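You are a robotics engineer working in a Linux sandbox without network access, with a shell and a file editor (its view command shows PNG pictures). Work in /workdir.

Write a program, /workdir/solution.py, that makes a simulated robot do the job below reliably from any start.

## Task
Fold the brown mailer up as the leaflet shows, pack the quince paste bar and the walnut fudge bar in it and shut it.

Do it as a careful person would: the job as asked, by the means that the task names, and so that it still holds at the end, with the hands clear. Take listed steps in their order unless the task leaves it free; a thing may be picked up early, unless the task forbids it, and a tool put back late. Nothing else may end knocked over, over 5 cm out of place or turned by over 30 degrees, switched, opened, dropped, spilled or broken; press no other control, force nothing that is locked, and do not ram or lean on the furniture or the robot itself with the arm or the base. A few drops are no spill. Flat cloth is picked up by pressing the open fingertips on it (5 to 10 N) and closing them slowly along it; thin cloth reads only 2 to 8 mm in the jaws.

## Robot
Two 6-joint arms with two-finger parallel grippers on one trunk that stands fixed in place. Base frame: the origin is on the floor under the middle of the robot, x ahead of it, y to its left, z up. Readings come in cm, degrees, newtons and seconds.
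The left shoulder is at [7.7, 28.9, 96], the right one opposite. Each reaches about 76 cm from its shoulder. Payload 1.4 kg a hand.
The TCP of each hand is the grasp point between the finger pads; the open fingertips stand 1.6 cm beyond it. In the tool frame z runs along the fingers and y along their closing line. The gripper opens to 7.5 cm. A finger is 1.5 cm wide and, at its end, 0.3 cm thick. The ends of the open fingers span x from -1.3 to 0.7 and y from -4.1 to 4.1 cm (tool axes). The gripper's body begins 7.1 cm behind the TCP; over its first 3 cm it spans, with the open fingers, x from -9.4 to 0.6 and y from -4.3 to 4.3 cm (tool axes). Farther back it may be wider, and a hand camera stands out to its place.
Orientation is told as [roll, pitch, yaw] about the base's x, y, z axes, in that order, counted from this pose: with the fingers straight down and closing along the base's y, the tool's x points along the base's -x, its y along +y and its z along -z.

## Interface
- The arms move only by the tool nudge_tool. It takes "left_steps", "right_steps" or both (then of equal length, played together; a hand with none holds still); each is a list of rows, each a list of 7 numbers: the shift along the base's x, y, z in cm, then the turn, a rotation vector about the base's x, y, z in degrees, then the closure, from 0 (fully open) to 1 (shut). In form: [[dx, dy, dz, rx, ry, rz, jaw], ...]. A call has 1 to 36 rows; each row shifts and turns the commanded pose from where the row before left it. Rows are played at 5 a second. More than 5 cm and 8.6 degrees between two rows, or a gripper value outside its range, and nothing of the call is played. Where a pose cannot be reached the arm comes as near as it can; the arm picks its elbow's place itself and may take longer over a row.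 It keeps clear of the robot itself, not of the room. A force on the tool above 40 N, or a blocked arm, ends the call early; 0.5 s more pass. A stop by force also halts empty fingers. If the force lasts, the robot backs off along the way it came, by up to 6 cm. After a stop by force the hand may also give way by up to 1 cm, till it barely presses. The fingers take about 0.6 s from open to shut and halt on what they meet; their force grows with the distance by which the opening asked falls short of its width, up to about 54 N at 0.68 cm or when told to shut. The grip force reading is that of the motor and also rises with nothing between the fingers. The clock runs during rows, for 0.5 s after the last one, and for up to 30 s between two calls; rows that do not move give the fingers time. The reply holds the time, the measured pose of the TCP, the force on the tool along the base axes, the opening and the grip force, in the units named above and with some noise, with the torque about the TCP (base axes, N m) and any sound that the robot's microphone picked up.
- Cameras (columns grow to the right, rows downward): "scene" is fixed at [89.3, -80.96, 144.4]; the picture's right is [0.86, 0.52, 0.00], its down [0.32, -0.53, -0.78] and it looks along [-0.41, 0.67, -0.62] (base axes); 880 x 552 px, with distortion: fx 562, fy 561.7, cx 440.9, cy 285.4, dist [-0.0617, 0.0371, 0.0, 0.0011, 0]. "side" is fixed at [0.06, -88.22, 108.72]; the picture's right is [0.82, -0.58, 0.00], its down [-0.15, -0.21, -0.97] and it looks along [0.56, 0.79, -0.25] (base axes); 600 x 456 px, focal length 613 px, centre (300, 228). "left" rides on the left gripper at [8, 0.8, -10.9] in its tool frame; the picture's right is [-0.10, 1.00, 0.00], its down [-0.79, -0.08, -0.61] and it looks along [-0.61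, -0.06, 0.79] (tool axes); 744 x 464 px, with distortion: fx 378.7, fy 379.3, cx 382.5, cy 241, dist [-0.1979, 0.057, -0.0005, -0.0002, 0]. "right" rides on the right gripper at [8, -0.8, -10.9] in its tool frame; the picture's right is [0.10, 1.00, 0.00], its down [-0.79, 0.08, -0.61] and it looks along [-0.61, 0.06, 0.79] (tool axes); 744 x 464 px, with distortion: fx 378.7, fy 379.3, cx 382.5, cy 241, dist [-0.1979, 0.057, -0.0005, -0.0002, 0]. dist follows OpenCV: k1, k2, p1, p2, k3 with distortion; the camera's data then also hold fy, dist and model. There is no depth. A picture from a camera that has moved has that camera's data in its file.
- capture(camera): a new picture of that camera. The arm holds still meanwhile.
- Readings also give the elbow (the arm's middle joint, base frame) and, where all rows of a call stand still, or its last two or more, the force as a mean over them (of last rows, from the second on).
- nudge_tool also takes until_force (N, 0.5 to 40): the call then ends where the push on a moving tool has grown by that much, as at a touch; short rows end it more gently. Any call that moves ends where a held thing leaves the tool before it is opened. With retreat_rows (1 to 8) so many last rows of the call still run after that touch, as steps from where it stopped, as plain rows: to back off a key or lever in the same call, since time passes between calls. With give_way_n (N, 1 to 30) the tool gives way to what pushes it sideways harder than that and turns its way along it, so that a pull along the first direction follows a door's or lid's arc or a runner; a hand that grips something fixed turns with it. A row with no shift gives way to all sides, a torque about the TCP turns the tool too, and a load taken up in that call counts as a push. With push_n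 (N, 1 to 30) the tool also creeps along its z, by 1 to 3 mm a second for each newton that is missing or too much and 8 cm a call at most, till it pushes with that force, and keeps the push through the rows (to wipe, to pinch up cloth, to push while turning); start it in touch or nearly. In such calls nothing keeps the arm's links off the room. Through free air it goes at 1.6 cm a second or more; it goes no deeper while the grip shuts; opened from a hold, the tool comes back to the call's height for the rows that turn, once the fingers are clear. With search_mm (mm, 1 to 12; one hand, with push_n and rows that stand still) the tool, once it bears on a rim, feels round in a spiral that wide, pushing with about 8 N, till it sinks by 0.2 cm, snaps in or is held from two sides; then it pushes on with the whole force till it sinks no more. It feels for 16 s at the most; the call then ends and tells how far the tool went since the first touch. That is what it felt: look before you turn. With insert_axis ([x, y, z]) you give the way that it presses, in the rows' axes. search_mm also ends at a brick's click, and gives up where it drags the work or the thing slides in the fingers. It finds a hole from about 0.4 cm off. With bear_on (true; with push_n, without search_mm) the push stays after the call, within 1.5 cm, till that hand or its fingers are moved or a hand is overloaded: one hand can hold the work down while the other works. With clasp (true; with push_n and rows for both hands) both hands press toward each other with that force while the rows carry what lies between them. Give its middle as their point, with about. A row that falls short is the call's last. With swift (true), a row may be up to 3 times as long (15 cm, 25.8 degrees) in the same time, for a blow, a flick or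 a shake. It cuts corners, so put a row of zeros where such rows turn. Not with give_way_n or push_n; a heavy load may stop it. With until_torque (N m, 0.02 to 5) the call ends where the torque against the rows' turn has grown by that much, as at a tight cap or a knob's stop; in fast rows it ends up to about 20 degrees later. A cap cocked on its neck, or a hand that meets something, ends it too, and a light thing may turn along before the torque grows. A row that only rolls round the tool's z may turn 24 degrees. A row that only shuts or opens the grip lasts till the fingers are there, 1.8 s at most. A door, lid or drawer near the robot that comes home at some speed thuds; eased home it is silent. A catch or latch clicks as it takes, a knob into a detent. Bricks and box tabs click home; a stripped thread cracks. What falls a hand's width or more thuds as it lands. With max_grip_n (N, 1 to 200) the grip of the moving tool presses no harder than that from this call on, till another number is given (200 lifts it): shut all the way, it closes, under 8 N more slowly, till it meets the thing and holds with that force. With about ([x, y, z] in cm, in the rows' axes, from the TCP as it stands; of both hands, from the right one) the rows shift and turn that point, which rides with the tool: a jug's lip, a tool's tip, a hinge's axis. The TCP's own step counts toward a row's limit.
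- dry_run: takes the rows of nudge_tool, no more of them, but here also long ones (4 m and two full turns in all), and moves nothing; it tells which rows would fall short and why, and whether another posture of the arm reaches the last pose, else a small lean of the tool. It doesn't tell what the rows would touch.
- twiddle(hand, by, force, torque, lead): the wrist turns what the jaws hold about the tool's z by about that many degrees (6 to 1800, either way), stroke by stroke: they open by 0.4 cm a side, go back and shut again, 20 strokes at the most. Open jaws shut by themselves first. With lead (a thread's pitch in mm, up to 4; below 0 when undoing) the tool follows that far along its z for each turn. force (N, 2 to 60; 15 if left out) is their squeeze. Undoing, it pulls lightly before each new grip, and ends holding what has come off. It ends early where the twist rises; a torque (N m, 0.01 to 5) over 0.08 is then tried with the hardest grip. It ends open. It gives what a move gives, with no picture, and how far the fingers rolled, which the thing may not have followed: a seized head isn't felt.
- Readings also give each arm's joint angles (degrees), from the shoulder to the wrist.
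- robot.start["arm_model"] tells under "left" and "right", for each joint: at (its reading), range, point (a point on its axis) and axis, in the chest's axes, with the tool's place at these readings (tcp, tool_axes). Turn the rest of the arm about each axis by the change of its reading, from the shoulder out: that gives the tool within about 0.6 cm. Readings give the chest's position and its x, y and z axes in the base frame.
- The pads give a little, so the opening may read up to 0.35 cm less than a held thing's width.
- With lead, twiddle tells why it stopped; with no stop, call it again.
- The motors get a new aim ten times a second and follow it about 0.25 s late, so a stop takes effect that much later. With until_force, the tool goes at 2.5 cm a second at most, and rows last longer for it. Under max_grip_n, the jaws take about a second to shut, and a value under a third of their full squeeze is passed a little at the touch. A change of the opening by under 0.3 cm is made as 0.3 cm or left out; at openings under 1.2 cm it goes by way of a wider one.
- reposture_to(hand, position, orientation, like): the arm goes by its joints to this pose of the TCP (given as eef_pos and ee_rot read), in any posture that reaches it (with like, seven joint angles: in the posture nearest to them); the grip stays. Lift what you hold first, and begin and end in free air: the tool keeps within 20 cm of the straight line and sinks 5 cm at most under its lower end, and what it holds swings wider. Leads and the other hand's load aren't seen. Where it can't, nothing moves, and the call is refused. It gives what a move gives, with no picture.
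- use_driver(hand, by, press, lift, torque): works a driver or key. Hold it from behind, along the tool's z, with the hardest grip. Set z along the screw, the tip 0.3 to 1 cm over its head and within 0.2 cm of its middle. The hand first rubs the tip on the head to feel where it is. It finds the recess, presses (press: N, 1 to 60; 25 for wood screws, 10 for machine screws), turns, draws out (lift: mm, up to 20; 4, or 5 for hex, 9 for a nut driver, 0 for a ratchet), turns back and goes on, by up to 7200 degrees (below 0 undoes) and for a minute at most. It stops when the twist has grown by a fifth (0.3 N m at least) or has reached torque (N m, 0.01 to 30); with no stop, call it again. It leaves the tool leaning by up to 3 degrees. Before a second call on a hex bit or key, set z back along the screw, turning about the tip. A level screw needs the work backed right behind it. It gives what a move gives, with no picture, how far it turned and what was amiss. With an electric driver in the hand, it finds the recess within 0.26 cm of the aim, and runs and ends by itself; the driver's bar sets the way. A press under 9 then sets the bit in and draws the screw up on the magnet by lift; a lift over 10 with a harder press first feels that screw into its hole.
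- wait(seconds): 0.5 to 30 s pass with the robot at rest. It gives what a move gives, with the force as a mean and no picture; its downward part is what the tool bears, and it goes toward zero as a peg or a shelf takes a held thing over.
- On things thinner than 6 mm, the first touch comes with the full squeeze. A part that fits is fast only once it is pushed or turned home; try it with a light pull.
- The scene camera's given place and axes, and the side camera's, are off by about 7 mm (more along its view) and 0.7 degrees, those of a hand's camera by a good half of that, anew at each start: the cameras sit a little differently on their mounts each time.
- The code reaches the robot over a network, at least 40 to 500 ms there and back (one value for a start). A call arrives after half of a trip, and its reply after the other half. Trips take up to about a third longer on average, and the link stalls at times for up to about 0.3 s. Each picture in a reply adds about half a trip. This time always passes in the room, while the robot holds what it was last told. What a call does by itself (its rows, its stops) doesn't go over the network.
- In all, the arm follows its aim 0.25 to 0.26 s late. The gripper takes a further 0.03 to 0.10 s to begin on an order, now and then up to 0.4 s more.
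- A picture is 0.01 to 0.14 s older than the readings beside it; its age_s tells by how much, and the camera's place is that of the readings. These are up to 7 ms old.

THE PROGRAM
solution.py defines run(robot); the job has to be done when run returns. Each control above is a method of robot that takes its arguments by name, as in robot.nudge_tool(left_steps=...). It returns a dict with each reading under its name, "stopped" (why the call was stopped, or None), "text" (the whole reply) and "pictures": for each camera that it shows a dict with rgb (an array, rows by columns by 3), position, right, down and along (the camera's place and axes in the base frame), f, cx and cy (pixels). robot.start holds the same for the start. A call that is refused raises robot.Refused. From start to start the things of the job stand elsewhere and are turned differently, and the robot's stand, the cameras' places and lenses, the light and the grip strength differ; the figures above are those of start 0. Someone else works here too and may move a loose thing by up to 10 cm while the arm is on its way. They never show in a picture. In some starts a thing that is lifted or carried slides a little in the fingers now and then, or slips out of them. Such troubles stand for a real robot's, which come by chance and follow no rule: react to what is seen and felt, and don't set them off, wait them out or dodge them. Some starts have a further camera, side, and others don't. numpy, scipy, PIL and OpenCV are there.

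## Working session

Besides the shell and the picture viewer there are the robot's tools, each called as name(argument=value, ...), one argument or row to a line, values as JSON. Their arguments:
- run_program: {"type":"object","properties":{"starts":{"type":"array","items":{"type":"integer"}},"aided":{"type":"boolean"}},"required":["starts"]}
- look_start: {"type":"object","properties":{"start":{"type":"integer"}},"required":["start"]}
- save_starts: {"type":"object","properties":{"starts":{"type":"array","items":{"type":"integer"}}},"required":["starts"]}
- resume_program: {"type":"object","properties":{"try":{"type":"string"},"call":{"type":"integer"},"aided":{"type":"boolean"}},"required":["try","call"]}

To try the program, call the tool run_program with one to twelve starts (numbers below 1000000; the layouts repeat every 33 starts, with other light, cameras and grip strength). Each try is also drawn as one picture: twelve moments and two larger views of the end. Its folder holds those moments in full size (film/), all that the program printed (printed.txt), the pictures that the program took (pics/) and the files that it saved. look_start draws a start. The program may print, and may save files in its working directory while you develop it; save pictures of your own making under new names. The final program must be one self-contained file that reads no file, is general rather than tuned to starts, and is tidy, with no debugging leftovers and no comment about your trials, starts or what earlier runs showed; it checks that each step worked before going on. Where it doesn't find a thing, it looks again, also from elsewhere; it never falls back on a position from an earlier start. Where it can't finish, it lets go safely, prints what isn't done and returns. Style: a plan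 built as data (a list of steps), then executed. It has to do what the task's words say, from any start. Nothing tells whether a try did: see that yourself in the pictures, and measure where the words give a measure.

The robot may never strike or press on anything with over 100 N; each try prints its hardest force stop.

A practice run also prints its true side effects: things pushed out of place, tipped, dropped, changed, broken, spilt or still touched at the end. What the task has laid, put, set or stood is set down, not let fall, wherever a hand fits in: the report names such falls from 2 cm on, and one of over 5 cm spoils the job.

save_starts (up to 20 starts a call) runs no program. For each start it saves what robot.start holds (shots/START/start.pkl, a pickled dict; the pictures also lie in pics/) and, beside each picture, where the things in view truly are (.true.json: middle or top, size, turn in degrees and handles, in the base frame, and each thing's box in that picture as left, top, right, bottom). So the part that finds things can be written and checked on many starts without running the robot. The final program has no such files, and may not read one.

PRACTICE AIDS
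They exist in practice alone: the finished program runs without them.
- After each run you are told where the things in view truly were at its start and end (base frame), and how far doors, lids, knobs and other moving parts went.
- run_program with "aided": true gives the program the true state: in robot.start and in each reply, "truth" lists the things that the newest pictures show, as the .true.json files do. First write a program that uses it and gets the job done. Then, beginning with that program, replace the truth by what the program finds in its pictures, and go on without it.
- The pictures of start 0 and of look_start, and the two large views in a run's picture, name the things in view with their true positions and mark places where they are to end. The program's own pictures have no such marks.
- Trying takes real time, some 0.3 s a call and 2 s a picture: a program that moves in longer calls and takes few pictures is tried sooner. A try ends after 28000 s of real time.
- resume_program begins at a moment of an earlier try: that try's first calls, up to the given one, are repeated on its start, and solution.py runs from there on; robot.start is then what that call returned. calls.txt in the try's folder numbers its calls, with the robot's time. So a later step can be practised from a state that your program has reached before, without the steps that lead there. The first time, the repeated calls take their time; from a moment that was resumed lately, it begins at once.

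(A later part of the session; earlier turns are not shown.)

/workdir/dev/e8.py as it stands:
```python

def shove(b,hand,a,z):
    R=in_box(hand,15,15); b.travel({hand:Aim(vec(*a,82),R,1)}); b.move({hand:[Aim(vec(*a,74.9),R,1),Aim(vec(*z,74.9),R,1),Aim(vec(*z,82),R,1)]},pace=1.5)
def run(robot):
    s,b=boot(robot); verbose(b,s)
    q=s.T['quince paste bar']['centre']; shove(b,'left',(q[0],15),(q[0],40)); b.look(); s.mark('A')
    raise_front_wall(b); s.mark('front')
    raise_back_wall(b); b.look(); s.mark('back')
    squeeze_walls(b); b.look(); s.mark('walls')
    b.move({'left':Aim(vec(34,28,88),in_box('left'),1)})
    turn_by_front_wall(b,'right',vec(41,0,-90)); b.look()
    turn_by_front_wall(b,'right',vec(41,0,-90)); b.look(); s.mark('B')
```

```bash
cd /workdir && cat src/60_skills.py dev/h.py dev/go.sh dev/e8.py dev/dry.py dev/clr.py dev/off.py dev/show.py dev/cmd.py
```

```text
# ---------------------------------------------------------------- handling the card

TABLE_FRICTION = 0.42
AHEAD = vec(1, 0, 0)


def level(vector):
    return vector * (1, 1, 0)


def hand_toward(direction):
    return "left" if direction[1] > 0 else "right"


def homeward(body, hand, point):
    return unit(level(body.arms[hand].points[0] - point))


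def ease_off(body, shifts):
    """Take the push off hands where they have got to, and draw them away."""
    routes = {}
    for hand, shift in shifts.items():
        arm = body.arms[hand]
        here = replace(arm.aim, point=arm.tip(arm.aim.at))
        routes[hand] = [here.moved(0.1 * unit(shift)), here.moved(shift)]
    body.move(routes)


def drag(body, shift, twist, press=9):
    """Slide and turn the flat blank under two fingertips, or slide it under one where only one reaches."""
    middle, shares = body.at(0, 0, BOARD), np.linspace(0, 1, 7)
    near = hand_toward(middle)
    for spots, twist in (({hand: 8 * bearing(-90 * SIDE[hand] - twist / 2) for hand in HANDS}, twist),
                         ({near: 4 * homeward(body, near, middle)}, 0)):
        routes = {}
        for hand, spot in spots.items():
            points = np.array([middle + shift * share + turn(UP * twist * share) @ spot for share in shares])
            home = homeward(body, hand, points[3])
            tool, ways = leaning(32, home, home), unit(np.gradient(points, axis=0))
            down = Aim(points[0], tool, 1)
            routes[hand] = [down.moved(6 * UP), down.moved(0.5 * UP), down.moved(0, -press * UP)]
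            routes[hand] += [Aim(point, tool, 1, press * (TABLE_FRICTION * way - UP)) for point, way in zip(points, ways)]
        if body.reaches(routes):
            break
    body.move({hand: route[:2] for hand, route in routes.items()}, pace=3)
    body.move({hand: route[2:] for hand, route in routes.items()}, pace=1, rest=1)
    ease_off(body, {hand: 6 * UP for hand in routes})
    body.belief.state[Belief.PLACE] += shift + UP * twist


def hold_down(body, hand, point, tool, press=20):
    down = Aim(point, tool, 1)
    body.move({hand: [down.moved(-7 * tool[:, 2]), down.moved(-0.7 * tool[:, 2])]}, pace=3)
    body.move({hand: down.moved(0, -press * UP)}, pace=0.6)


def against_holder(body, hand, aims, **options):
    """Take one hand through its aims while the other holds the mailer down and takes up half the sideways push."""
    hold = body.arms[OTHER[hand]].aim
    body.move({hand: aims, OTHER[hand]: [hold.moved(0, hold.force * UP - level(aim.force) / 2) for aim in aims]},
              **options)


def spot(name, reach, along, depth=0.0):
    """A point of the flat blank: from a panel's hinge outward, along the hinge, and below the panel's middle."""
    panel = PANELS[name]
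    return panel.pivot + panel.out * reach + panel.axis * along - UP * depth


def springback(name, angle):
    """The moment with which a crease resists being folded slowly."""
    return PANELS[name].stiffness * min(angle, 0.35 * angle + 12)


def pry(body, hand, name, along, push=15, angle=34):
    """Press a finger against a flat panel's edge and raise it by friction, so that it stays a little off the table."""
    panel = PANELS[name]
    out = body.way(*panel.out)
    tool = leaning(15, out, np.cross(out, UP) * -np.sign(np.cross(out, UP)[0]))
    edge = spot(name, panel.reach, along, 0.05)
    touch = Aim(body.at(*edge), tool, 0.55, at=pad(tool, out, 0.45 * FULL_OPENING))
    body.move({hand: [touch.moved(1.2 * out + 5 * UP), touch.moved(1.2 * out + 0.7 * UP)]}, pace=3)
    route = [touch.moved(1.2 * out, -2 * UP), touch.moved(0, -2 * UP - 5 * out), touch.moved(0, -2 * UP - push * out)]
    against_holder(body, hand, route, pace=0.5)
    route = []
    for now in np.linspace(0, angle, 5):
        place = body.panel(name, {name: now})
        force = place[:3, :3] @ (-push * panel.out + UP * (1 + 2 * springback(name, now) / panel.reach))
        route.append(replace(touch, point=carry(place, edge), force=force))
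    against_holder(body, hand, route, pace=0.2, rest=10)
    here = replace(touch, point=body.arms[hand].tip(touch.at))
    against_holder(body, hand, [here.moved(0.5 * out), here.moved(2 * out)], pace=1)


def pressing(body, name, angles, point, tool, extra=0.0):
    """The aim at which a shut fingertip holds a panel, and the creases that it hangs on, at these angles."""
    place = body.panel(name, angles)
    force = springback(name, angles[name]) / ((point - PANELS[name].pivot) @ PANELS[name].out) + extra
    return Aim(carry(place, point), tool, 1, place[:3, 2] * force)


def near_side(body):
    """The sign of u on the robot's side, when the mailer lies crosswise."""
    return -np.sign(body.way(1, 0, 0)[0])


def wall_aims(body, name, angles, **options):
    """The aims at which a fingertip holds the front or the back wall at these angles."""
    panel = PANELS[name]
    point = spot(name, 4.6, 3 * near_side(body) * panel.axis[0], 0.4)
    tool = leaning(55, body.way(*panel.out), -AHEAD)
    return [pressing(body, name, {name: angle}, point, tool, **options) for angle in angles]


def slip_under(body, hand, name, u, depth):
    """Slide a shut fingertip along the table under the raised edge of a panel."""
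    panel = PANELS[name]
    out = body.way(*panel.out)
    low = Aim(body.at(u, 0, 0.3) + out * (panel.hinge + panel.reach), leaning(55, out, -AHEAD), 1)
    body.move({hand: [low.moved(2 * out + 2 * UP), low.moved(1.5 * out, -1.5 * UP)]}, pace=1.5)
    body.trace({hand: [low.moved(-share * depth * out, -3 * out) for share in (0.3, 0.7, 1)]})


def raise_front_wall(body):
    back, u = body.way(0, 1, 0), 3 * near_side(body)
    hand = hand_toward(-back)
    hold_down(body, OTHER[hand], body.at(u, 2, BOARD), leaning(25, back, -AHEAD))
    pry(body, hand, "front wall", -u)
    body.look()
    slip_under(body, hand, "front wall", u, 1.8)
    body.trace({hand: wall_aims(body, "front wall", (25, 45, 65, 85, 100, 100))})
    body.move({hand: [aim.moved(0) for aim in wall_aims(body, "front wall", (70, 40))]})
    ease_off(body, {hand: -6 * back + 5 * UP, OTHER[hand]: 3 * back + 9 * UP})
    body.belief.guess("front wall", 55, 10)


def raise_back_wall(body):
    back, u = body.way(0, 1, 0), 3 * near_side(body)
    hand, tool = hand_toward(back), leaning(32, -back, -AHEAD)
    body.move({hand: Aim(body.at(0, 30, 8), leaning(15, back, -AHEAD), 0.55)}, pace=3)
    body.move({OTHER[hand]: [Aim(body.at(0, -8, 11), tool, 1), Aim(body.at(0, 10, 9), tool, 1)]}, pace=3)
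    hold_down(body, OTHER[hand], body.at(u, 17.5, BOARD), tool)
    pry(body, hand, "tuck flap", u)
    ease_off(body, {OTHER[hand]: 8 * UP})
    body.look()
    hold_down(body, OTHER[hand], body.at(u, -1.5, BOARD), tool)
    slip_under(body, hand, "tuck flap", u, 3)
    tool = leaning(55, back, -AHEAD)

    def around(radius, angle):
        return Aim(body.at(u, 5.65 + radius * cos(angle), radius * sin(angle)), tool, 1)

    body.move({hand: [around(19.7 - angle / 90, angle) for angle in range(10, 101, 15)]}, pace=1.2, rest=8)
    body.move({hand: [around(20, 80), around(24, 55), around(25, 30), around(17, 11)]}, pace=2.5)
    body.trace({hand: [around(9, 19)] + wall_aims(body, "back wall", (40, 55, 70, 85, 100, 100))})
    body.picture('scene')
    body.move({hand: [aim.moved(0) for aim in wall_aims(body, "back wall", (70, 40))]})
    ease_off(body, {hand: 5 * back + 1 * UP, OTHER[hand]: -3 * back + 9 * UP})
    body.belief.guess("back wall", 55, 10)


def squeeze_walls(body, angle=143):
    """Fold the front and the back wall toward each other, so far that they spring back to upright."""
    walls = {hand_toward(body.way(*PANELS[name].out)): name for name in ("front wall", "back wall")}
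    outs = {hand: body.way(*PANELS[name].out) for hand, name in walls.items()}
    firsts = {hand: wall_aims(body, name, [body.belief.angle(name)])[0] for hand, name in walls.items()}
    body.move({hand: [aim.moved(6 * outs[hand] + 6 * UP), aim.moved(4 * outs[hand]), aim.moved(outs[hand])]
               for hand, aim in firsts.items()}, pace=2)
    body.trace({hand: wall_aims(body, name, (70, 85, 100, 115, 130, angle, angle, angle, angle))
                for hand, name in walls.items()}, rest=1)
    body.picture('scene')
    body.move({hand: [aim.moved(0, aim.force * share) for aim, share in zip(wall_aims(body, name, (120, 95, 70)), (0.6, 0.1, 0))]
               for hand, name in walls.items()}, pace=1)
    body.move({hand: body.arms[hand].aim.moved(6 * outs[hand] + 2 * UP) for hand in HANDS})
    for name in walls.values():
        body.belief.guess(name, 84, 6)


def turn_by_front_wall(body, hand, goal):
    """Pinch the standing front wall and turn the mailer as far toward a place as the wrist allows."""
    place, wall = body.belief.place.copy(), body.panel("front wall")
    gap = np.r_[goal[:2] - place[:2], wrap(goal[2] - place[2])]
    grip, floor = carry(wall, spot("front wall", 2.6, 0)), body.panel("floor")
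    upright = wall[:3, :3] @ PANELS["front wall"].out

    def stroke(side, share):
        across = side * wall[:3, 0]
        start = pose(grip, np.stack([across, np.cross(-upright, across), -upright], 1))
        places = [panel_poses(place + gap * part, [])["floor"] @ np.linalg.inv(floor) @ start
                  for part in np.linspace(0, share, 7)]
        return [Aim(there[:3, 3], there[:3, :3], 1) for there in places]

    side, share = next((side, share) for share in np.linspace(1, 0, 11) for side in (1, -1)
                       if body.reaches({hand: stroke(side, share)}, margin=8))
    route = stroke(side, share)
    start = replace(route[0], jaw=0.55)
    body.move({hand: replace(body.arms[hand].aim, point=level(body.arms[hand].aim.point) + UP * (TABLE + 12))})
    body.travel({hand: start.moved(9 * upright)})
    body.move({hand: start})
    body.move({hand: route[0]}, rest=4, max_grip_n=15)
    body.move({hand: route[1:]}, pace=1)
    end = replace(route[-1], jaw=0.6)
    body.move({hand: [end, end]}, rest=2)
    body.move({hand: end.moved(9 * UP)})
    body.belief.state[Belief.PLACE] += gap * share


def in_box(hand, out=15, back=28, roll=0):
    """A tool that leans to its own side and toward the robot, its camera turned from the robot toward that side."""
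    up = unit(vec(-np.tan(np.radians(back)), -SIDE[hand] * np.tan(np.radians(out)), 1))
    return leaning(np.degrees(np.arccos(up[2])), level(up), bearing(180 + SIDE[hand] * roll))


def fold_ear(body, hand, wall, angle=146):
    """Sweep an ear inward past square. The fingertip sinks as it goes, which keeps the ear's wall from opening."""
    name, end = f"{hand} {wall} ear", 1 if wall == "back" else -1
    tool = in_box(hand, 30, 20 if wall == "back" else 5, -72)

    def aim(now, height):
        point = vec(SIDE[hand] * 12.7, end * (5.65 + height), -0.25)
        push = pressing(body, name, {name: now}, point, tool)
        return push.moved(0, push.force - UP * np.linalg.norm(push.force) * 0.6 * (now > 80))

    first = aim(body.belief.angle(name) - 25, 3.5).moved(0)
    outside = first.moved(body.way(SIDE[hand] * 6, 0, 0))
    body.move({hand: [outside.moved(8 * UP), outside, first]}, pace=2)
    path = [(10, 3.5), (40, 3.5), (70, 3.2), (95, 2.7), (115, 2.2), (132, 1.8)] + [(angle, 1.5)] * 4
    body.trace({hand: [aim(*step) for step in path]}, rest=1)
    body.picture('scene')
    body.move({hand: [aim(115, 1.5).moved(0, -UP), aim(90, 1.5).moved(0), aim(65, 1.5).moved(0)]}, pace=1)
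    body.move({hand: body.arms[hand].aim.moved(body.way(SIDE[hand] * 6, 0, 4))})
    body.belief.guess(name, 85, 10)

import pickle
np.set_printoptions(precision=2, suppress=True, linewidth=200)
SHORT={'brown mailer ':'','left ':'L','right ':'R','front ':'f','back ':'b','inner wall':'in','outer wall':'out','wall top':'top','lid wing':'wing','tuck flap':'tuck'}
class Spy:
    """wraps the robot: keeps truth, call count, and saves the body's state after each call for resumes"""
    def __init__(s,robot):
        s.robot=robot; s.start=robot.start; s.T={}; s.n=0; s.r=robot.start; s.take(robot.start); s.body=None; s.snaps={}; s.pics=[]
    def take(s,r):
        s.seen=[]
        for t in r.get('truth') or []: s.T[t['name']]=t; s.seen.append(t['name'])
        if 'time' in r and 'left_eef_pos' in r: s.r=r
    def __getattr__(s,name):
        def f(**kw):
            r=getattr(s.robot,name)(**kw); s.n+=1; s.take(r)
            extra={k:v for k,v in r.items() if not k.startswith(('left_','right_','chest','left joints','right joints')) and k not in('stopped','text','time','truth','pictures','stops so far','taken')}
            if extra or r.get('stopped'): print('  EXTRA',s.n,extra,r.get('stopped'))
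            return r
        return f
    def ang(s,*keys):
        o=[]
        for k in sorted(s.T):
            t=s.T[k]
            if 'now' in t and 'mailer' in k:
                fresh=k in s.seen
                for a,b in SHORT.items(): k=k.replace(a,b)
                if (any(q in k for q in keys) if keys else abs(t['now'])>=1.5): o.append('%s=%.0f%s'%(k,t['now'],'' if fresh else '?'))
        return ' '.join(o)
    def M(s):
        m=s.T.get('brown mailer')
        return 'M(%.1f,%.1f,%.1f y%.0f t%.0f)'%(*m['centre'],m['yaw'],m['tilt']) if m else ''
    def mark(s,tag):
        b=s.body; keep={k:v for k,v in vars(b).items() if k!='robot'}
        s.snaps[tag]=(s.n,pickle.dumps(plain(keep))); pickle.dump(s.snaps,open('snaps.pkl','wb')); print('MARK',tag,s.n,'t%.0f'%s.r['time'])
def plain(keep):
    out={}
    for k,v in keep.items():
        if k=='arms': out[k]={h:{q:(vars(w) if q=='aim' else w) for q,w in vars(a).items()} for h,a in v.items()}
        elif k=='belief': out[k]=(v.state,v.doubt)
        elif isinstance(v,(int,float,str,list,tuple,dict,set,np.ndarray,type(None))): out[k]=v
    return out
def boot(robot,cls=None):
    s=Spy(robot); b=(cls or Body)(s); s.body=b
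    if 'SNAP' in globals():
        import base64,zlib
        s.n,blob=pickle.loads(zlib.decompress(base64.b64decode(SNAP))); d=pickle.loads(blob)
        for h,a in d.pop('arms').items():
            a['aim']=Aim(**a['aim']); vars(b.arms[h]).update(a)
            if 'asked' not in a: b.arms[h].asked=a['goal']
        b.belief.state,b.belief.doubt=d.pop('belief'); vars(b).update(d)
    return s,b
def show(b,s,h,tag='',*keys):
    a=b.arms[h]; p=b.local(a.tip(a.aim.at))
    print(tag,h[0],'(%.1f,%.1f,%.2f)'%tuple(p),'e',(p-b.local(a.aim.point)).round(1),'F',(turn(-UP*b.belief.place[2])@a.force).round(0),s.M(),s.ang(*keys))
def look(b,cam):
    P=b.picture(cam)
    if cam in HANDS and b.arms[cam].opening>3: b.belief.see_fingertips(P)
    st,d,t=b.belief.fit(P); b.belief.accept(st,d); return sum(t.values())
def calibrate(b,s):
    m=s.T['brown mailer']; b.belief.reset(Belief.PLACE,[*m['centre'][:2],m['yaw']],[.5,.5,1])
    home={h:Aim(vec(30,-SIDE[h]*36,97),FINGERS_DOWN,0) for h in HANDS}
    b.move(home,pace=4); o=[look(b,'scene')]
    c=b.at(0,6,0); c=vec(np.clip(c[0],38,46),np.clip(c[1],-4,4),TABLE)
< truncated lines 297-445 >
...7/zGeReRwyf0H89sRfTfy0xD9J/HLEH/WPH+Zv/wPRu4m+SfSsf/SLv/lqwk8SPorwD6TfJP0FqSdJ/UDwguQHEg+fv66dU867CEFXn+7b+HAPvGs+cN90736odDWq8jlvhbyp3Gp+ei5Ybz0uqQ3+GPZL8uD9TVYwflwmLUZsB677Mez3kJYIzEqdLI55iuDjRP+Sr8YbHnCJuXTqrIXcLBFDxWgn7D0+2vNB1gD3G3xaEsrlgKz2gcHVXbqYwkltEjhhCEZc9dq3l3ojV3Yy4xZ3dxB7ohbvd8kXvHc4+3Nd24AyNRf99v++Xtb8bWvvsosCAz9/dqVaI0XnwP4Kv9saYEm32aaA0xZqDbI+t28ShZSTn7Z0OS8Dnzy7kuRN5hCdeqT0ww4qxNib5jKrqCHPke+7Nqg5Y9fRd7Cyn4IHBRVcJRy1cGaDx/DXESs0HbgudeeQOwpnbX9zjzsMo8Xd6wQtbaE6NnqwMccHjl2SOPoo0hLfDw3oSTn7/zOvR+azyDwOmb8gfnviryZ+WuKfJH454o8ifhjifyB6N9E3iZ5F9AvCVxN+kvBRhH8g/SbpL0g9SeoHghckP5B4cC98EfXsZjWUnH3z3Z8uFceeCp/3dbfApm/vqCKmjPCoaGCndNkmWHqiTPLW7/OdWjT1RfqcIXxxZ99tdTMQiuhixBQqIlCu/pQw3X53yOoQPCI6ngh0OR5p96Y8UCqaOf8F93YQFvazXzTvhEkuQwfkT3uhyVahIo6XYvhKL1/303cXjFQTfNG3LwCGZ1fGfbi6DSszLi1/+DwWzMtiYjOLt0DrUf6TLz8qwny4oFy4+xo4u/dU6ay/Fgi+yr1z+p42rPxp2/h8pTDsXHqpf9F+PuAZE9qX9XGCslQ65qlA/Cac+OHr/dHVGrLu9LKUxlhhEc+l4rTf8dkhvZ1HZJ6KQpylIXry5nC4me6b9RszKI9XrlCQccY3u2t+PXr0+/73oROprvEA01lgG9QOAANl0+vrVtn+M79J5vXIfBaZxyHzF8RvT/zVxE9L/JPEL0f8UcQPQ/wPRO8m+ibRs4h+Qfhqwk8SPorwD6TfJP0FqSdJ/UDwguQHEg8qSrnxJjwNwFtB/6ZPQhEPNPrBRtsNWDi/IaAAqXjMx8yLrdoUDn3jsBRq08OG8x9TZEO2AhtP41i4uyuGXYqYOzrsAPy25v1eok4w5Cs0dOKdLp6sfvXu9jtDuL85w1Hd2QhPa/p85ssDjGSt3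c79UQfuT218LLtDF6XGHmkvX20D7z42Mu7yWYubM+crT6dbgf6gNrDrqAGXbpWjxewkTW7lqBnbBjbIKsni6/81SSm3ZqexrFYFA2SL9Pb8QbG7P7S8j76dctYlVYVTRhXEtTZ8HBk2R5DoaB9PFocrPNVajKG2+LL+nKyrtwE2qqs8KXqlh5TiU3tHUtehJNfpfiM+VXx05SWvcS8Fa+MFcgTOKmHCxMZ+pW5TPMUsU+RUJw8PhHi7o4XM/5nnJfObZF6PzGeReRwyf0H89sRfTfy0xD9J/HLEH0X8MMT/QPRuom8SPYvoF4SvJvwk4aMI/0D6TdJfkHqS1A8EL0h+IPHQEZbPg1p3YF6QXqhniBd+wOrSBnZufJufVmoNfRT/QEkJbRMVVGyMWXu3wgCbj+1vaNmsCKJLfknd2JAM2aczQjW9vLE+58b6H/2eoPiQupaaz4vJaCmRZx+Nl4/n6C/7/flt6vd1AtbZodTNA7PnE73hXXuQm15iCtgosOTLPuVEBqNF9elqwuB9blNHSTADfHkplLdqfTPlzo8Ts0UJ7ynKHsaMM7WfKYeo2+q+LeJChYO71b5866AVfFW3HNp4g9KlH7V/d98zytqDm3l4C+YodWYh/bTBHloKZ4A7XeQUbZmNyLK5GjpMpRlLXCiiQ2bvlg8j279RVhzfRyewWxjnz/6ciFFfAT6Gn8Q+feCCQka+xIoeLpi/sV2pTFIZz7k5FbwcV/5nvpvM85L5TTKvR+azyDwOmb8gfnviryZ+WuKfJH454o8ifhjifyB6N9E3iZ5F9AvCVxN+kvBRhH8g/SbpL0g9SeoHghckP5B4KPUPyC2UC4Pa3CrZ2/W8cM+SoWwNixzUhKad4vilClIc3C2+Axmo7SzZdsFxJyzNZ2h856uIMqfNnYUUFPF7x4uMu3NKMFt8qeXE+8VIu3HYfAXPWmB9s/Xx27UyYPnwsawSTQApKsr0P4xVwHOP4DSbhjIq+gftPGymDsqde65OdH+n8XO8eZs8z44uiwclXtfxYw+j0M0o4xGKedCN2cvVXHiNcV29KO9y9NOxummmQo+6WjW/MwwdYlmo98uTguhdtSeLU00RcwWteOVe8WHU42DV/kEufLXULdMsjwc92Y6PparyYq/mDkaWJSuQ+bG1KxurBKR0Mnb/klbENxbm6fnfuaG3tyKE+5g5wK6tiuwndEGvK8rBwkL4n3l/Mt9N5nnJ/CaZ1yPzWWQeh8xfEL898VcTPy3xTxK/HPFHET8M8T8QvZvom0TPIvoF4asJP0n4KMI/kH6T9BekniT1A8ELkh9IPAzbJPk57t4MAXNv+DTPUnHysH8DR24w5CUL6N/NWYepT1ZfoRZyoFiNlkC6rzSYSn8by14mjtRHrnkunjzYRV+k8vKkMF5PoXv9vmE1bjO980MylB+/l91+/PH5EoiScz/cbSWMzcksvXr54jDgvLi4dbs4bE48Wf42Xhxn6hgth858pkne+fx4saEoKkZv3j3nfZvG1mg+r6g8SRG6V2BQvk8CuhI5gqa631OuFL1tC9/QRtlRlcFX0bgGJYreLbt4VBabx5IF8lNX4Jl1S69uOr4Wop0KivZUCoHAl217kj+vhuzkgABlfUGInrF+KbpcBPgFN47Ud3HAKi2JtZf7uEGo/vuDPU824vPYvJWhj5RBNqRp/4krf83pL/z+A5n3J/PdZJ6XzG+SeT0yn0Xmccj8BfHbE3818dMS/yTxyxF/FPHDEP8D0buJvkn0LKJfEL6a8JOEjyL8A+k3SX9B6klSPxC8IPmBxEO14iBdg2Uk3DXZ+nxVkQtoSzV23y81Q+3wc+3usWoYrMVQ/CafGwc1BCOql1Kxrlt2dNkyLbh7p69dV1wUM+OruqO+iEEgz7caIQ1paO384ORWTQ9PTm4zj3OiAntZ7pIkDiV8x9J963LhGkh0vvlaYEwVNypdlN7yiBMO0WU3HvOcoa0I1xO3LZ6k7by28armXD9lTvf63ScFG2Az4y+Dhg/DlAahXyi2aZqWi0/M36So45UHv/Ztr9BG2n3mMbMna9DXU67WLFYYXnNs2l2Wx4E1WZ+mOPmWY2/9fp/sa0rAyt1TSHUxRAvhkiBOT3M8vbqWJcjeFKNXdLMkTKwH4etfI9rdrXC9pE0U/6zyP78HQn7/gcz7k/luMs9L5jfJvB6ZzyLzOGT+gvjtib+a+GmJf5L45Yg/ivhhiP+B6N1E3yR6FtEvCF9N+EnCRxH+gfSbpL8g9SSpHwhekPxA4uHJ0AUL6YtZUGfYzMjTsAknE/J+MD/Ww44TQWFUHz0Ie+k06ZtrjD2f8oPyiutpr0Lbr93drY1+48+FQy6LYxftRdW0szQOiT8NKzJSge7jnZZF4fSg+SFPzmijC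py9erJ0Ul8XxE4k3i5brYfDzu1JLfc+0S7+GhkrnAW0e21d/InygUYn8jrWaf4NTflogW1yjhG8Tx2SLfnABA7Gqx5H9WfRRs+4xv48oIdp5lIqvgaWyMZy9EPxYTF0OLdoSZmWHjj0Pml68DtjcjI8Sneu04BgffUzkpW/45OF/hvfPBXWe+RNHnJlxy627sHzM3zI6bnuaAJ/AK4I3OEaX2sNN0M06qtWbAfy+zDk90DI7z+QeX8y303mecn8JpnXI/NZZB6HzF8Qvz3xVxM/LfFPEr8c8UcRPwzxPxC9m+ibRM8i+gXhqwk/Sfgowj+QfpP0F6SeJPUDwQuSH0g8cBa99BoIPws/RaZYhnqL8DW7XKLz70zznDHs1T5BfdB+ffHkEWM79NZK23OgRwT/r57OO67n9Q3jSZIjs6TToqGUpCUNvneRjAhZEUoyyiYOcozscRClyCzrJFu270P2FsIJxckxQki2+Pm9Xt792T/906fnee7rvq739VSn+NUf+wJV/0mRMbt926vF37yaXZvuLzqbO71au6u3shvxINm+c6h4b5zb3Oh8F7X6fTfTzNXNlc3y/YtEr5bKT42/anTCS467tPP9kFdVne9tWxJ4zk9cy88VLzrZSE5/XVRVuZhJY9f0LUXuv4te5OUJke2d5WxIrVW50Z0lsvC/rfNSWkjDBQ8ee651kAPaYZtSylrI93M2iw0vecvg6NgV8YNtRPd+wydj7ndTV+90W+Lt9nM+D5q1amlMaynZubdZyc4RaqJJUSu9XlHKbtLu4ibD3Sp4QfBh4IHAfyDvT76bPC/5TfJ65LPI45C/wG+Pvxo/Lf5J/HL4o/DD4H9g381+k30W+wv0avRJ9Cj0B+ZN5gvek7wfuC84H/geVqx/cyuoYJdMumVi+P4PWxlxZuyQidU6y9KEYv+zgTbKzTt22rjUAOm6blKCNrKGKgswMBu7zV01stLVeTXdWJKctk3vslNHCpZ2eFKU7SohB6KGFv/bRX0rmvW+1pe2YrX+wqDx9VpKWq8FNhFtm0jelD6FPkfuaRM6fbvd/pS+Kso3W3rnip1EW+hXrjumnjjFaXqmjzAWbfGgojkvRE74bd3fqopGpuys+s+XM45SOvp7/mInd/neLfCPJ2kN5GJ5/XXD4xvI7msm9u3vNJNuWz0nSceWEuQUavYgzl+e+QZsSZ3fXU26+t1tR9Oeyt36VqXz4/xUzbDLV2ONW1Xwo+AFwYeBBwL/gbw/+W7yvOQ3yeuRzyKPQ/4Cvz3+avy0+Cfxy+GPwg+D/4F9N/tN9lnsL9Cr0SfRo9AfmDeZL3hP8n7gvuB84HsIH/HAZ1PpbWm++IbP1fPz1LfxKY4bwjNkpcPG1T1bjJHM5S6WlkU5ynDGqccFvfeoF89ntLQZeUDs39nnGtT4W6yCdEIbe5yUsNBLcW1fBEvtj3lhna+HqCMDo39YbfFVD48OcNnXyVctfzIp9Y+uZnLXc8z92af85PTT/a9OG/SWl7p3Ej/f9ZBhBXO3muxrIkEOi3Xi37SU5W23pgz1a6sa1ztbtOFaGzXq8exME/8QtcTilb3XWWtlOOzhiW696yrz0JxSyWqtpi9v0L7Z/Vayv6717KNhrVRdv+RF76Z+0b6sPvDjwUF1RLd/Uu0VpSFywHRf+9qtQgSeGPwoeEHwYeCBwH8g70++mzwv+U3yeuSzyOOQv8Bvj78aPy3+Sfxy+KPww+B/YN/NfpN9FvsL9Gr0SfQo9AfmTeYL3pO8H7gvOB/4HobaWOm/W5EjV1Xu/qNtusnaBXvOJKRlSeYFrfHWbnNlzPwunXpYrhC3UVcOFzxNlrVXtc2raHepGcuLv177e4P6cObRX+Y2M9WcyeuDV56eLZ3K3DfVXztENn/cPnK7p6s8y64RcLhBqPLsNzB4rLm/1J679sCF4R2lZH41z+Un3ETP6lHNkmtNxTfG7nZMbk+5fvrKpjqOA5R/v+m3J3lEiH6j8u33UvqoB9YHCy4udVPRm61SfwuzV1qfzSN/jOwitxdaOV19YqpWN3Q3itjqrh6Wj5+3N8pMTgy0tF1do5EakaSrs8TGUTRtg3KcdMwVfDl4YvCj4AXBh4EHAv+BvD/5bvK85DfJ65HPIo9D/gK/Pf5q/LT4J/HL4Y/CD4P/gX03+032Wewv0KvRJ9Gj0B+YN5kveE/yfuC+4Hzge3jXo7Tu5Ro5su5Zz7dln9dIp6COmwYXrlHeeSf3JaUuUyOyeqUnP8hQRwNmB6ZMy5bhIbdy3MeslldLdzQZHNFGHj1c2kj3SaCMMHxuqrcpQFxu5njMdvaWue23LdrgFKRCx017mtA/WGl6jUluqPyU/6RLS2POfNW8ySooC76lJ1GnbtpcMKgkVv7TCortPNS6s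Kmr/jpopLZ96l6lXliQWhI3fHqG8X3tnCpdDFf0NZDSe9dH9unTSNyCLva3n9VYPTlZzf/Cz3Ny5dojfYq0HvI4P/r+8SN2cjvj8IT3F1oqm5ov3Xut863gDcKXgycGPwpeEHwYeCDwH8j7k+8mz0t+k7we+SzyOOQv8Nvjr8ZPi38Svxz+KPww+B/Yd7PfZJ/F/gK9Gn0SPQr9gXmT+YL3JO8H7gvOB76HzLabj14fvl6SU/Ker9ocpQKupz1JPhoosZU+RD5KiVIh15IzxpsOkHW2U3+MGD5EXX7YtF182zj1dOqBNz77/5SRkz7Ovf57f3nscFK/ZUZ9MfBrF9J4Tmv1Q9rqnB8WIMaPXgbVjwiQf0Oe6asp9hIR3EX3Sw1bGTB05/x5fTvJ7DY939ZzCFXh8V3e/pw85Nm6KjvaxIoKHj158pXTlsr7TFy7Jo9M1Innj0/OONVR+hpUn5z1rqEqWLFx8trYeqpS79PPt5xvLJdfX2nSXqunZpxu5XlpcXVlqf+vY/MSZwV/Et4gfDl4YvCj4AXBh4EHAv+BvD/5bvK85DfJ65HPIo9D/gK/Pf7qCj/tL/8kfjn8Ufhh8D+w72a/yT6L/QV6NfokehT6A/Mm8wXvSd4P3BecD3wP5u2fF/fNPiSjIhze1Y7fIjbNGmZO7Zom7cadGjUvfJ7KOtpuZZXAA+rb8xK7mXdaqwILZfz5UKDM9425E77PQ0qKevUIv+UmJtXnDDxVYqPqDvnvSA1db7UqxHR/lk5XNa1D8erDCc4q025jiKOZnSpw90qb9dBLmXUw7Ria5i/+Ock93ScEyJRvm04+KuooD/Ndq0YucZXWi9ZuzOrgJMY+hWs6efiLtnRata6vnJX15cmVUrxrS8b740sTb5lJ69S82361XEQ/e0r0kAGiErYPH29/qYWCRwp/Et4gfDl4YvCj4AXBh4EHAv+BvD/5bvK85DfJ65HPIo9D/gK/Pf5q/LT4J/HL4Y/CD4P/gX03+032Wewv0KvRJ9Gj0B+YN5kveE/yfuC+4Hzge/h2NvKBtcseWaG30nX3vXiZ+9m+r9veRHXcY3R8ed0DSjf1iXHp9X4SFOVn6dw5VL18PaagLMRatToZcmHAoMrSR1+TfeCIv+gGW05KjW8rtwfpnPsyJEp6V75eOum+v9Rw7tTLopm37Ot+rF+SSxf5knW83ZNWQSr/veFGG8/u6seMZzvyrKPU5xn67fXLHNSo7H3tluZ/0Fp9L5g+6o8eqm3iHtuecY5q983S8Aa6BvKwwwD7jYfM5frl1uWTTzSR1eFpmSfqBSj/Hr91rXzRU8GnhUcKfxLeIHw5eGLwo+AFwYeBBwL/gbw/+W7yvOQ3yeuRzyKPQ/4Cvz3+avy0+Cfxy+GPwg+D/4F9N/tN9lnsL9Cr0SfRo9AfmDeZL3hP8n7gvuB84Hu4tyszcUubHPmy52Vg9uZ+qu/4k+MKuySqxmOi//Y+aSGPjVKOr5NAZTLau1l+qJUyWDpl2+IEXfG+9VffVJ966uq+SrpP/D3UyLVftmQ4aVTB0067bBpbq+jVHZwTA81U+oqT5vkFLVTD8oFfFr0KkNAEkwfuxU3k/sXwmEi9IPE+FdsqvZanXP/rSlLgDTcpuTfi8O+rmsvu+0WauGONxNoiXPWp6af2vq3byGhWmcbY5/Nvkcu8pfqPjHfTdzaXTqNTs3NMpYJXDJ8WHin8SXiD8OXgicGPghcEHwYeCPwH8v7ku8nzkt8kr0c+izwO+Qv89vir8dPin8Qvhz8KPwz+h4p996/9Jvss9hfo1eiT6FHoD8ybzBe8J3k/cF9wPvA9LMytVujnfFyMV2/1N7+TJj16mKybYzNQ5bY0HWI9epgc/tBw3FGvjjImPeyQjbWZfF8S+O6zVX1V485Ida9mcynu7T4kwdZf1bTZ3ejk9vrq9vcdP+yXVFfjDE68L+7tJG+2DV1/MsBHZY1Z3jC4RgdRve3GTTzzuxgOKC/UfW0tnaN2D2g0sKHc7/JjrvEYf/nu+m12ZIemqvzthjOtUm2lc/ftVUpqtZQUV/3dp956il1mru+iif5q9vYnc6q/86vgV8Mrhk8LjxT+JLxB+HLwxOBHwQuCDwMPBP4DeX/y3eR5yW+S1yOfRR6H/AV+e/zV+GnxT+KXwx+FH6bC//Br381+k30W+wv0avRJ9Cj0B+ZN5gvek7wfuC84H/geutwYdPPc0ByplfNuU8M9ndUXC93vVV2sZO/1wPJDB62V5u9HdwJ0SzU+VlP2j5zmJiMrn9jy/vV77enQBt3X/tdAmlSNiP8zv0xjemNKtWqNn2tezPILqv+yuYpNeO1xKa+e/B2aF9vupp0se3w1ffDTKpJuZvPkb9dGaqf9sIs7l9mrfa933Tz+w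EV0DDzXDLzaQt50K/n2Z6KNmqENt3hgaqNiW0Xr2bT0VC7rC7eFGgZLwppdY/4wDBR45vCr4RXDp4VHCn8S3iB8OXhi8KPgBcGHgQdSwX/4lfcn302el/wmeT3yWeRxyF/gt8dfjZ8W/yR+OfxR+GHwP7DvZr/JPov9BXo1+iR6FPoD8ybzBe9J3g/cF5wPfA8GEQZDX0dvlL2H08w6REcph+5GtcY3H6Q6nzs1o8PtVsp5/rzgHa4Zmk9dL3o+OyzyOKDmh2MNBsq/65Ni/f8LkH7fzw3Tr+krTzd4N/IPbyJZq8TnH1NvsVjy8sCsr22kjYHZQh/jGBmyo/G7Zc6OUlJW9Dxhcj0xab1wyg1jB5X6dLvbM225JrrTntoTWniot9fv3WluWVPumI17GlzFXvSr29UefPGzZupGy0XXbr/VwreHZw6/Gl4xfFp4pPAn4Q3Cl4MnBj8KXhB8GHgg8B/I+5PvJs9LfpO8Hvks8jjkL/Db46/GT4t/Er8c/ij8MPgf2Hez32Sfxf4CvRp9Ej0K/YF5k/mC9yTvB+6LivPh1/dQ/m+4e+mnFPme6zXqwsD5qpVLw+iZhRHKonvkucptdeVjxyqzN/38O49YcL+bYeoQiVxosjV4YWtZedzyaMwNX+l04NO9+hatlWHnQWMyEkQlvbxbVtksWr4X6yx9az5ETqy52NP1qr1kv25atdnNt5pviYGJ9WOC1Aadss6fR7kqu9GWy0x72akAzU2fNn6NZUm/havmWdmqISHDLrYdYCSXFly/5Zjvpug7gG8Pzxx+Nbxi+LTwSOFPwhuELwdPDH4UvCD4MPBA4D+Q9yffTZ6X/CZ5PfJZ5HHIX+C3x1+Nnxb/JH45/FH4YfA/sO9mv8k+i/0FejX6JHoU+gPzJvMF70neD9wXnA98D9tHXTJ0fZwiYTUKhumOiVOZq+x7HEqrrsKCv4brHest2thFK+Y/6qfWWHxff7Ozq/L1a2EzyNxG/bl8YZ6FUQ9JOhi957+3XVROYkiP9+lRcqTRp5ge/cLU5A1egYUD3ZV57KrjrmebqFYH2u4bdDlSal09sH3Mbx80XksdR+dfN1LW16r+qBfsIs41jLJdB9UR55Lgaflf7dSqmF57Rub+vId+9V/QdwDfHp45/Gp4xfBp4ZHCn4Q3CF8Onhj8KHhB8GHggcB/IO9Pvps8L/lN8nrks8jjkL/Ab4+/Gj8t/kn8cvij8MPgf2DfzX6TfRb7C/Rq9En0KPQH5k3mC96TvB+4Lzgf+B7yZiyck7NjvRge/lBe4Fim9Q5plR3g1Vw93NBq6aeJISru6Klg82eNVPEbv9XVZ1r8fE+dftTgZZTYH9WWLwlwVyvSB1Rt6hWirs7P8rswups6U7wzJLbYVTnf2BFp4dJEaZVl0TmXYfJyYPcWE3YaSEKfIwNvjjEVvQz7bxO2NJAXjb8POOHpKF4H3k6Y3q6pMihc/a1gQ9OKPhT6L+g7gG8Pzxx+Nbxi+LTwSOFPwhuELwdPDH4UvCD4MPBA4D+Q9yffTZ6X/CZ5PfJZ5HHIX+C3x1+Nnxb/JH45/FH4YfA/sO9mv8k+i/0FejX6JHoU+gPzJvMF70neD9wXnA98D50L055Z2G6SXR0T326YZybjTCYWr7drKjP61LcPyasug4yG++yO0JNXbRd1XH/TSpLmdr6yJjZW+2PePykzP9ZRcToZ5cdO26lIrxiHDBtjZbRt0O7Nl+uoW062l+aaWKtgXcvER+X3NPv7HA6zCX+lTajWoKBpktLer7M4bOiEPK1PqdPnlXe/aG5U/njp5fJ3Wvpx6EOh/4K+A/j28MzhV8Mrhk8LjxT+ZAVv8BdfDp4Y/Ch4QfBh4IHAfyDvT76bPC/5TfJ65LPI45C/wG+Pvxo/Lf5J/HL4o/DD4H9g381+k30W+wv0avRJ9Cj0B+ZN5gvek7wfuC84H/gebvXuHlY2Ol2Wjdp+tDx2kBiHTz2d0bOlFG/Sm1tfz0PCbO9VPVje9+ec92LVkTRPdS4k4rtlZS+xSxid7L7GXO3MdJEVP8+XhFXrZw0JaaQeXJ0x3mabjoyIbjY2u8BWimcPu79o38//l/hNz8qTHFVZ/sQWqytVU7POd+oQ/r5c++5h6ymvnukIfUn049CHQv8FfQfw7eGZw6+GVwyfFh4p/El4g/Dl4InBj4IXBB8GHgj8B/L+5LvJ85LfJK9HPos8DvkL/Pb4q/HT4p/EL4c/Cj8M/gf23ew32Wexv0CvRp9Ej0J/YN5kvuA9yfuB+4Lzge/hYDvDcwa2a2VTj95bek0Zrq439O71wmiwijM3WfnldpScf33n2Nc4e5X+dLfria8mcvr1vVlNJzuKh8a7zyVPZ9U1Q0e7raqz+vZws9nqed2UZs6iR0NiX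KRXQPnc1Nm20sPrkO/Q+nbifjm3ffNvTuJtlGOU3yVQXfbcvSCin39FfxZ9SfTj0IdC/wV9B/Dt4ZnDr4ZXDJ8WHin8SXiD8OXgicGPghcEHwYeCPwH8v7ku8nzkt8kr0c+izwO+Qv89vir8dPin8Qvhz8KPwz+B/bd7DfZZ7G/QK9Gn0SPQn9g3mS+4D3J+4H7gvOB7+HC8LtDD6dlSJ0Bbx4bb+utesys+cbrYGspXm49NuxYbRXlXnPajuxSzdmbJ7YPr66j1tTNXrf9cGWVfuDj2f9yK6nZsYaJKRp3tcX1+FnP/vmaKKf3pmlWV7QLnf2L3r54rZm1ZG1K6j86KtZjYVXndlWVdyu3c32fl2joU6M/i74k+nHoQ6H/gr4D+PbwzOFXwyuGTwuPFP4kvEH4cvDE4EfBC4IPAw8E/gN5f/Ld5HnJb5LXI59FHof8BX57/NX4afFP4pfDH4UfBv8D+272m+yz2F+gV6NPokehPzBvMl/wnuT9wH3B+cD3UPff3L5xeRkyYuL0bjeP+YnfvhGydUJ19ca839yMT6WaBlf8V3l5VFYT86OuH/nxUZu5Ikh//sYy7ULdgKE/qjZRV5/rTpyf/q/W5ZTDseRzL7XBe8de9U2+qUkZem/vBOfflMHGgJrWY69ob1ruP/HD5b2Wfj361OjPoi+Jfhz6UOi/oO8Avj08c/jV8Irh08IjhT8JbxC+HDwx+FHwguDDwAOB/0Den3w3eV7ym+T1yGeRxyF/gd8efzV+WvyT+OXwR+GHwf/Avpv9Jvss9hfo1eiT6FHoD8ybzBe8J3k/cF9wPvA9fP/zz+ji/hslq6RX8sA3/mqnn/H05f+Vab75JtwftLar2r3jYmrly56qV0a1iDoxburE6I67+sc0k8B/9H6U73RUoU3qfNy03EL8k92KDB7VVRfPTHhra+CkQlw3vTqR7ykfYjKfl1SrVdG3SL8efWr0Z9GXRD8OfSj0X9B3AN8enjn8anjF8GnhkcKfhDcIXw6eGPwoeEHwYeCBwH8g70++mzwv+U3yeuSzyOOQv8Bvj78aPy3+Sfxy+KPww+B/YN/NfpN9FvsL9Gr0yQo96pf+wLzJfMF7kvcD9wXnA9/D7rhp0S+PbJSOC3L/yt3eTXY9SEltPnOw6L2ePKvXxbbyZ2BMm/7zW8sUww4//Oe3k5cFrpZ/fHynSfztwYtTenYy+PixetnNHdVZq8UjjS8bq/mxYYcGzDGWPgXbitLi7Sv6N+lbpF+PPjX6s+hLoh+HPhT6L+g7gG8Pzxx+Nbxi+LTwSOFPwhuELwdPDH4UvCD4MPBA4D+Q9yffTZ6X/CZ5PfJZ5HHIX+C3x1+Nnxb/JH45/FH4YfA/sO9mv8k+i/0FejX6JHoU+gPzJvMF70neD9wXnA98DxPm9a52ZekGmZi+wbHWw1GSts8i06B+N2np+n7sj/qdZGKib6PsgCFi1q+Kc3yWjYoYOeGV5TtzmXLpa2legoPyWBn4zXCaropftWHo87cftf7j+vRxGHBXSx8r/Zv0LdKvR58a/Vn0JdGPQx8K/Rf0HcC3h2cOvxpeMXxaeKTwJ+ENwpeDJwY/Cl4QfBh4IPAfyPuT7ybPS36TvB75LPI45C/w2+Ovxk+LfxK/HP4o/DD4H9h3s99kn8X+Ar0afRI9Cv2BeZP5gvck7wfuC84HvodQg9B57iuTJNU9b+z5zjPV5YBa76bWm6Z09k39a0ThIDnXZcaw0amV5NabCPuLPd3k9qHTxw/n1FQTHxZm7O9hpV6a3P3sWCVf2+nnMOBr+1xLPy99rPRv0rdIvx59avRn0ZdEPw59KPRf0HcA3x6eOfxqeMXwaeGRwp+ENwhfDp4Y/Ch4QfBhKnggv/gP5P3Jd5PnJb9JXo98FnmcivzFL789/mr8tPgn8cvhj8IPg/+BfTf7TfZZ7C/Qq9En0aPQH5g3mS94T/J+4L7gfOB7iPPxuru13ka5WDMzbGfRJPXBvOrIN3ltROf3IDvDnc81Nj1q+wT9vL9d72akJS92U5e/NtzTf2eZZlpQ1TdGB5xV676G9/tFGAt9zfTz0sdK/yZ9i/Tr0adGfxZ9SfTj0IdC/wV9B/Dt4ZnDr4ZXDJ8WHin8SXiD8OXgicGPghcEHwYeCPwH8v7ku8nzkt8kr0c+izwO+Qv89vir8dPin8Qvhz8KPwz+B/bd7DfZZ7G/QK9Gn0SPQn9g3mS+4D3J+4H7gvOB7+HoC9fjdVI3ypJzE5NKJoj009WNz536ROOTuX5J5Xqustu4b52LPX5+F95DHZL//qb54nLuduP/mqjZ8YGeR7LrCP3d9DXTz0sfK/2b9C3Sr0efGv1Z9CXRj0MfCv0X9B3At4dnDr8aXjF8Wnik8CfhDcKXgycGPwpeE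HwYeCDwH8j7k+8mz0t+k7we+SzyOOQv8Nvjr8ZPi38Svxz+KPww+B/Yd7PfZJ/F/gK9Gn0SPQr9gXmT+YL3JO8H7gvOB76HT+nXbNfkrpNnFuFeqZrqErutfFZAYY5WU+XPW+2cjOWNV4yv09basvCg3Vf/+9bqnzOm/dIdrCv63Onvpq+Zfl76WOnfpG+Rfj361OjPoi+Jfhz6UOi/oO8Avj08c/jV8Irh08IjhT8JbxC+HDwx+FHwguDDwAOB/0Den3w3eV7ym+T1yGeRxyF/gd8efzV+2gr/5C+/HP4o/DD4H9h3s99kn8X+Ar0afRI9Cv2BeZP5gvck7wfuC84Hvge/Limb8xNHyufH3c1C9jZTBSu+NOuQYy5hp+M3P4prrDZtGNqi270Bam83C+foca7Ks88St79XmQh97vR309dMPy99rPRv0rdIvx59avRn0ZdEPw59KPRf0HcA3x6eOfxqeMXwaeGRwp+ENwhfDp4Y/Ch4QfBh4IHAfyDvT76bPC/5TfJ65LPI45C/wG+Pvxo/Lf5J/HL4o/DD4H9g381+k30W+wv0avRJ9Cj0B+ZN5gvek7wfuC84H/geKn34K33tz/Pp4b0VTh6HjcXl9M7CVWv6ytT9WVeW6n3SFE+PvNXH0FTS1wwrTTKwEYep1ZepZkYVfe70d9PXTD8vfaz0b9K3SL8efWr0Z9GXRD8OfSj0X9B3AN8enjn8anjF8GnhkcKfhDcIXw6eGPwoeEHwYeCBwH8g70++mzwv+U3yeuSzyOOQv8Bvj78aPy3+Sfxy+KPww+B/YN/NfpN9FvsL9Gr0SfQo9AfmTeYL3pO8H7gvOB/4HuZFSGHoz7mobH2DZ5f61ZWzV+1K16xsqdo7mvb6w9FO2dRKc5e9zSTEwDcvM6i2NJ471e6Sc01Fnzv93fQ1089LHyv9m/Qt0q9Hnxr9WfQl0Y9DHwr9F/QdwLeHZ17Br/7FK4ZPC48U/iS8Qfhy8MTgR8ELgg8DDwT+A3l/8t3keclvktcjn0Ueh/wFfnv81fhp8U/il8MfhR8G/wP7bvab7LPYX6BXo0+iR6E/MG8yX/Ce5P3AfcH5wPfQ336JZ4cjCaKfuH151+becj90QbqLg726ZTLByyA3SHmNvKbJaqivUv7ytbf7vYrqn/T+cNfuVYQ+d/q76Wumn5c+Vvo36VukX48+Nfqz6EuiH4c+FPov6DuAbw/PHH41vGL4tPBI4U/CG4QvB08MfhS8IPgw8EDgP5D3J99Nnpf8Jnk98lnkcchf4LfHX42fFv8kfjn8Ufhh8D+w72a/yT6L/QV6NfokehT6A/Mm8wXvSd4P3BecD3wPjcMarA/amyCjqkaquBe9JSp5SC+9paK8E+cZ/DnjkXbI9UXrilre0CY/2exVeNlEJe05tcj9aV1Fnzv93fQ1089LHyv9m/Qt0q9Hnxr9WfQl0Y9DHwr9F/QdwLeHZw6/Gl4xfFp4pPAn4Q3Cl4MnBj8KXhB8GHgg8B/I+5PvJs9LfpO8Hvks8jjkL/Db46/GT4t/Er8c/ij8MPgf2Hez32Sfxf4CvRp9Ej0K/YF5k/mC9yTvB+4Lzge+h5y9i86EfJkpSXFJUXOTFuuPHz1hVPT4pP5Ji6sMHThh6OCkYb8NqxGsMydpWK15SaFJjYMrBVf++UP9BW1MZ9y1NT7kkKd0ynLjlu3PkhnlIfuzBm9U//9Vi/WGD578/18zwSVpbpLL/wBEohze'
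```

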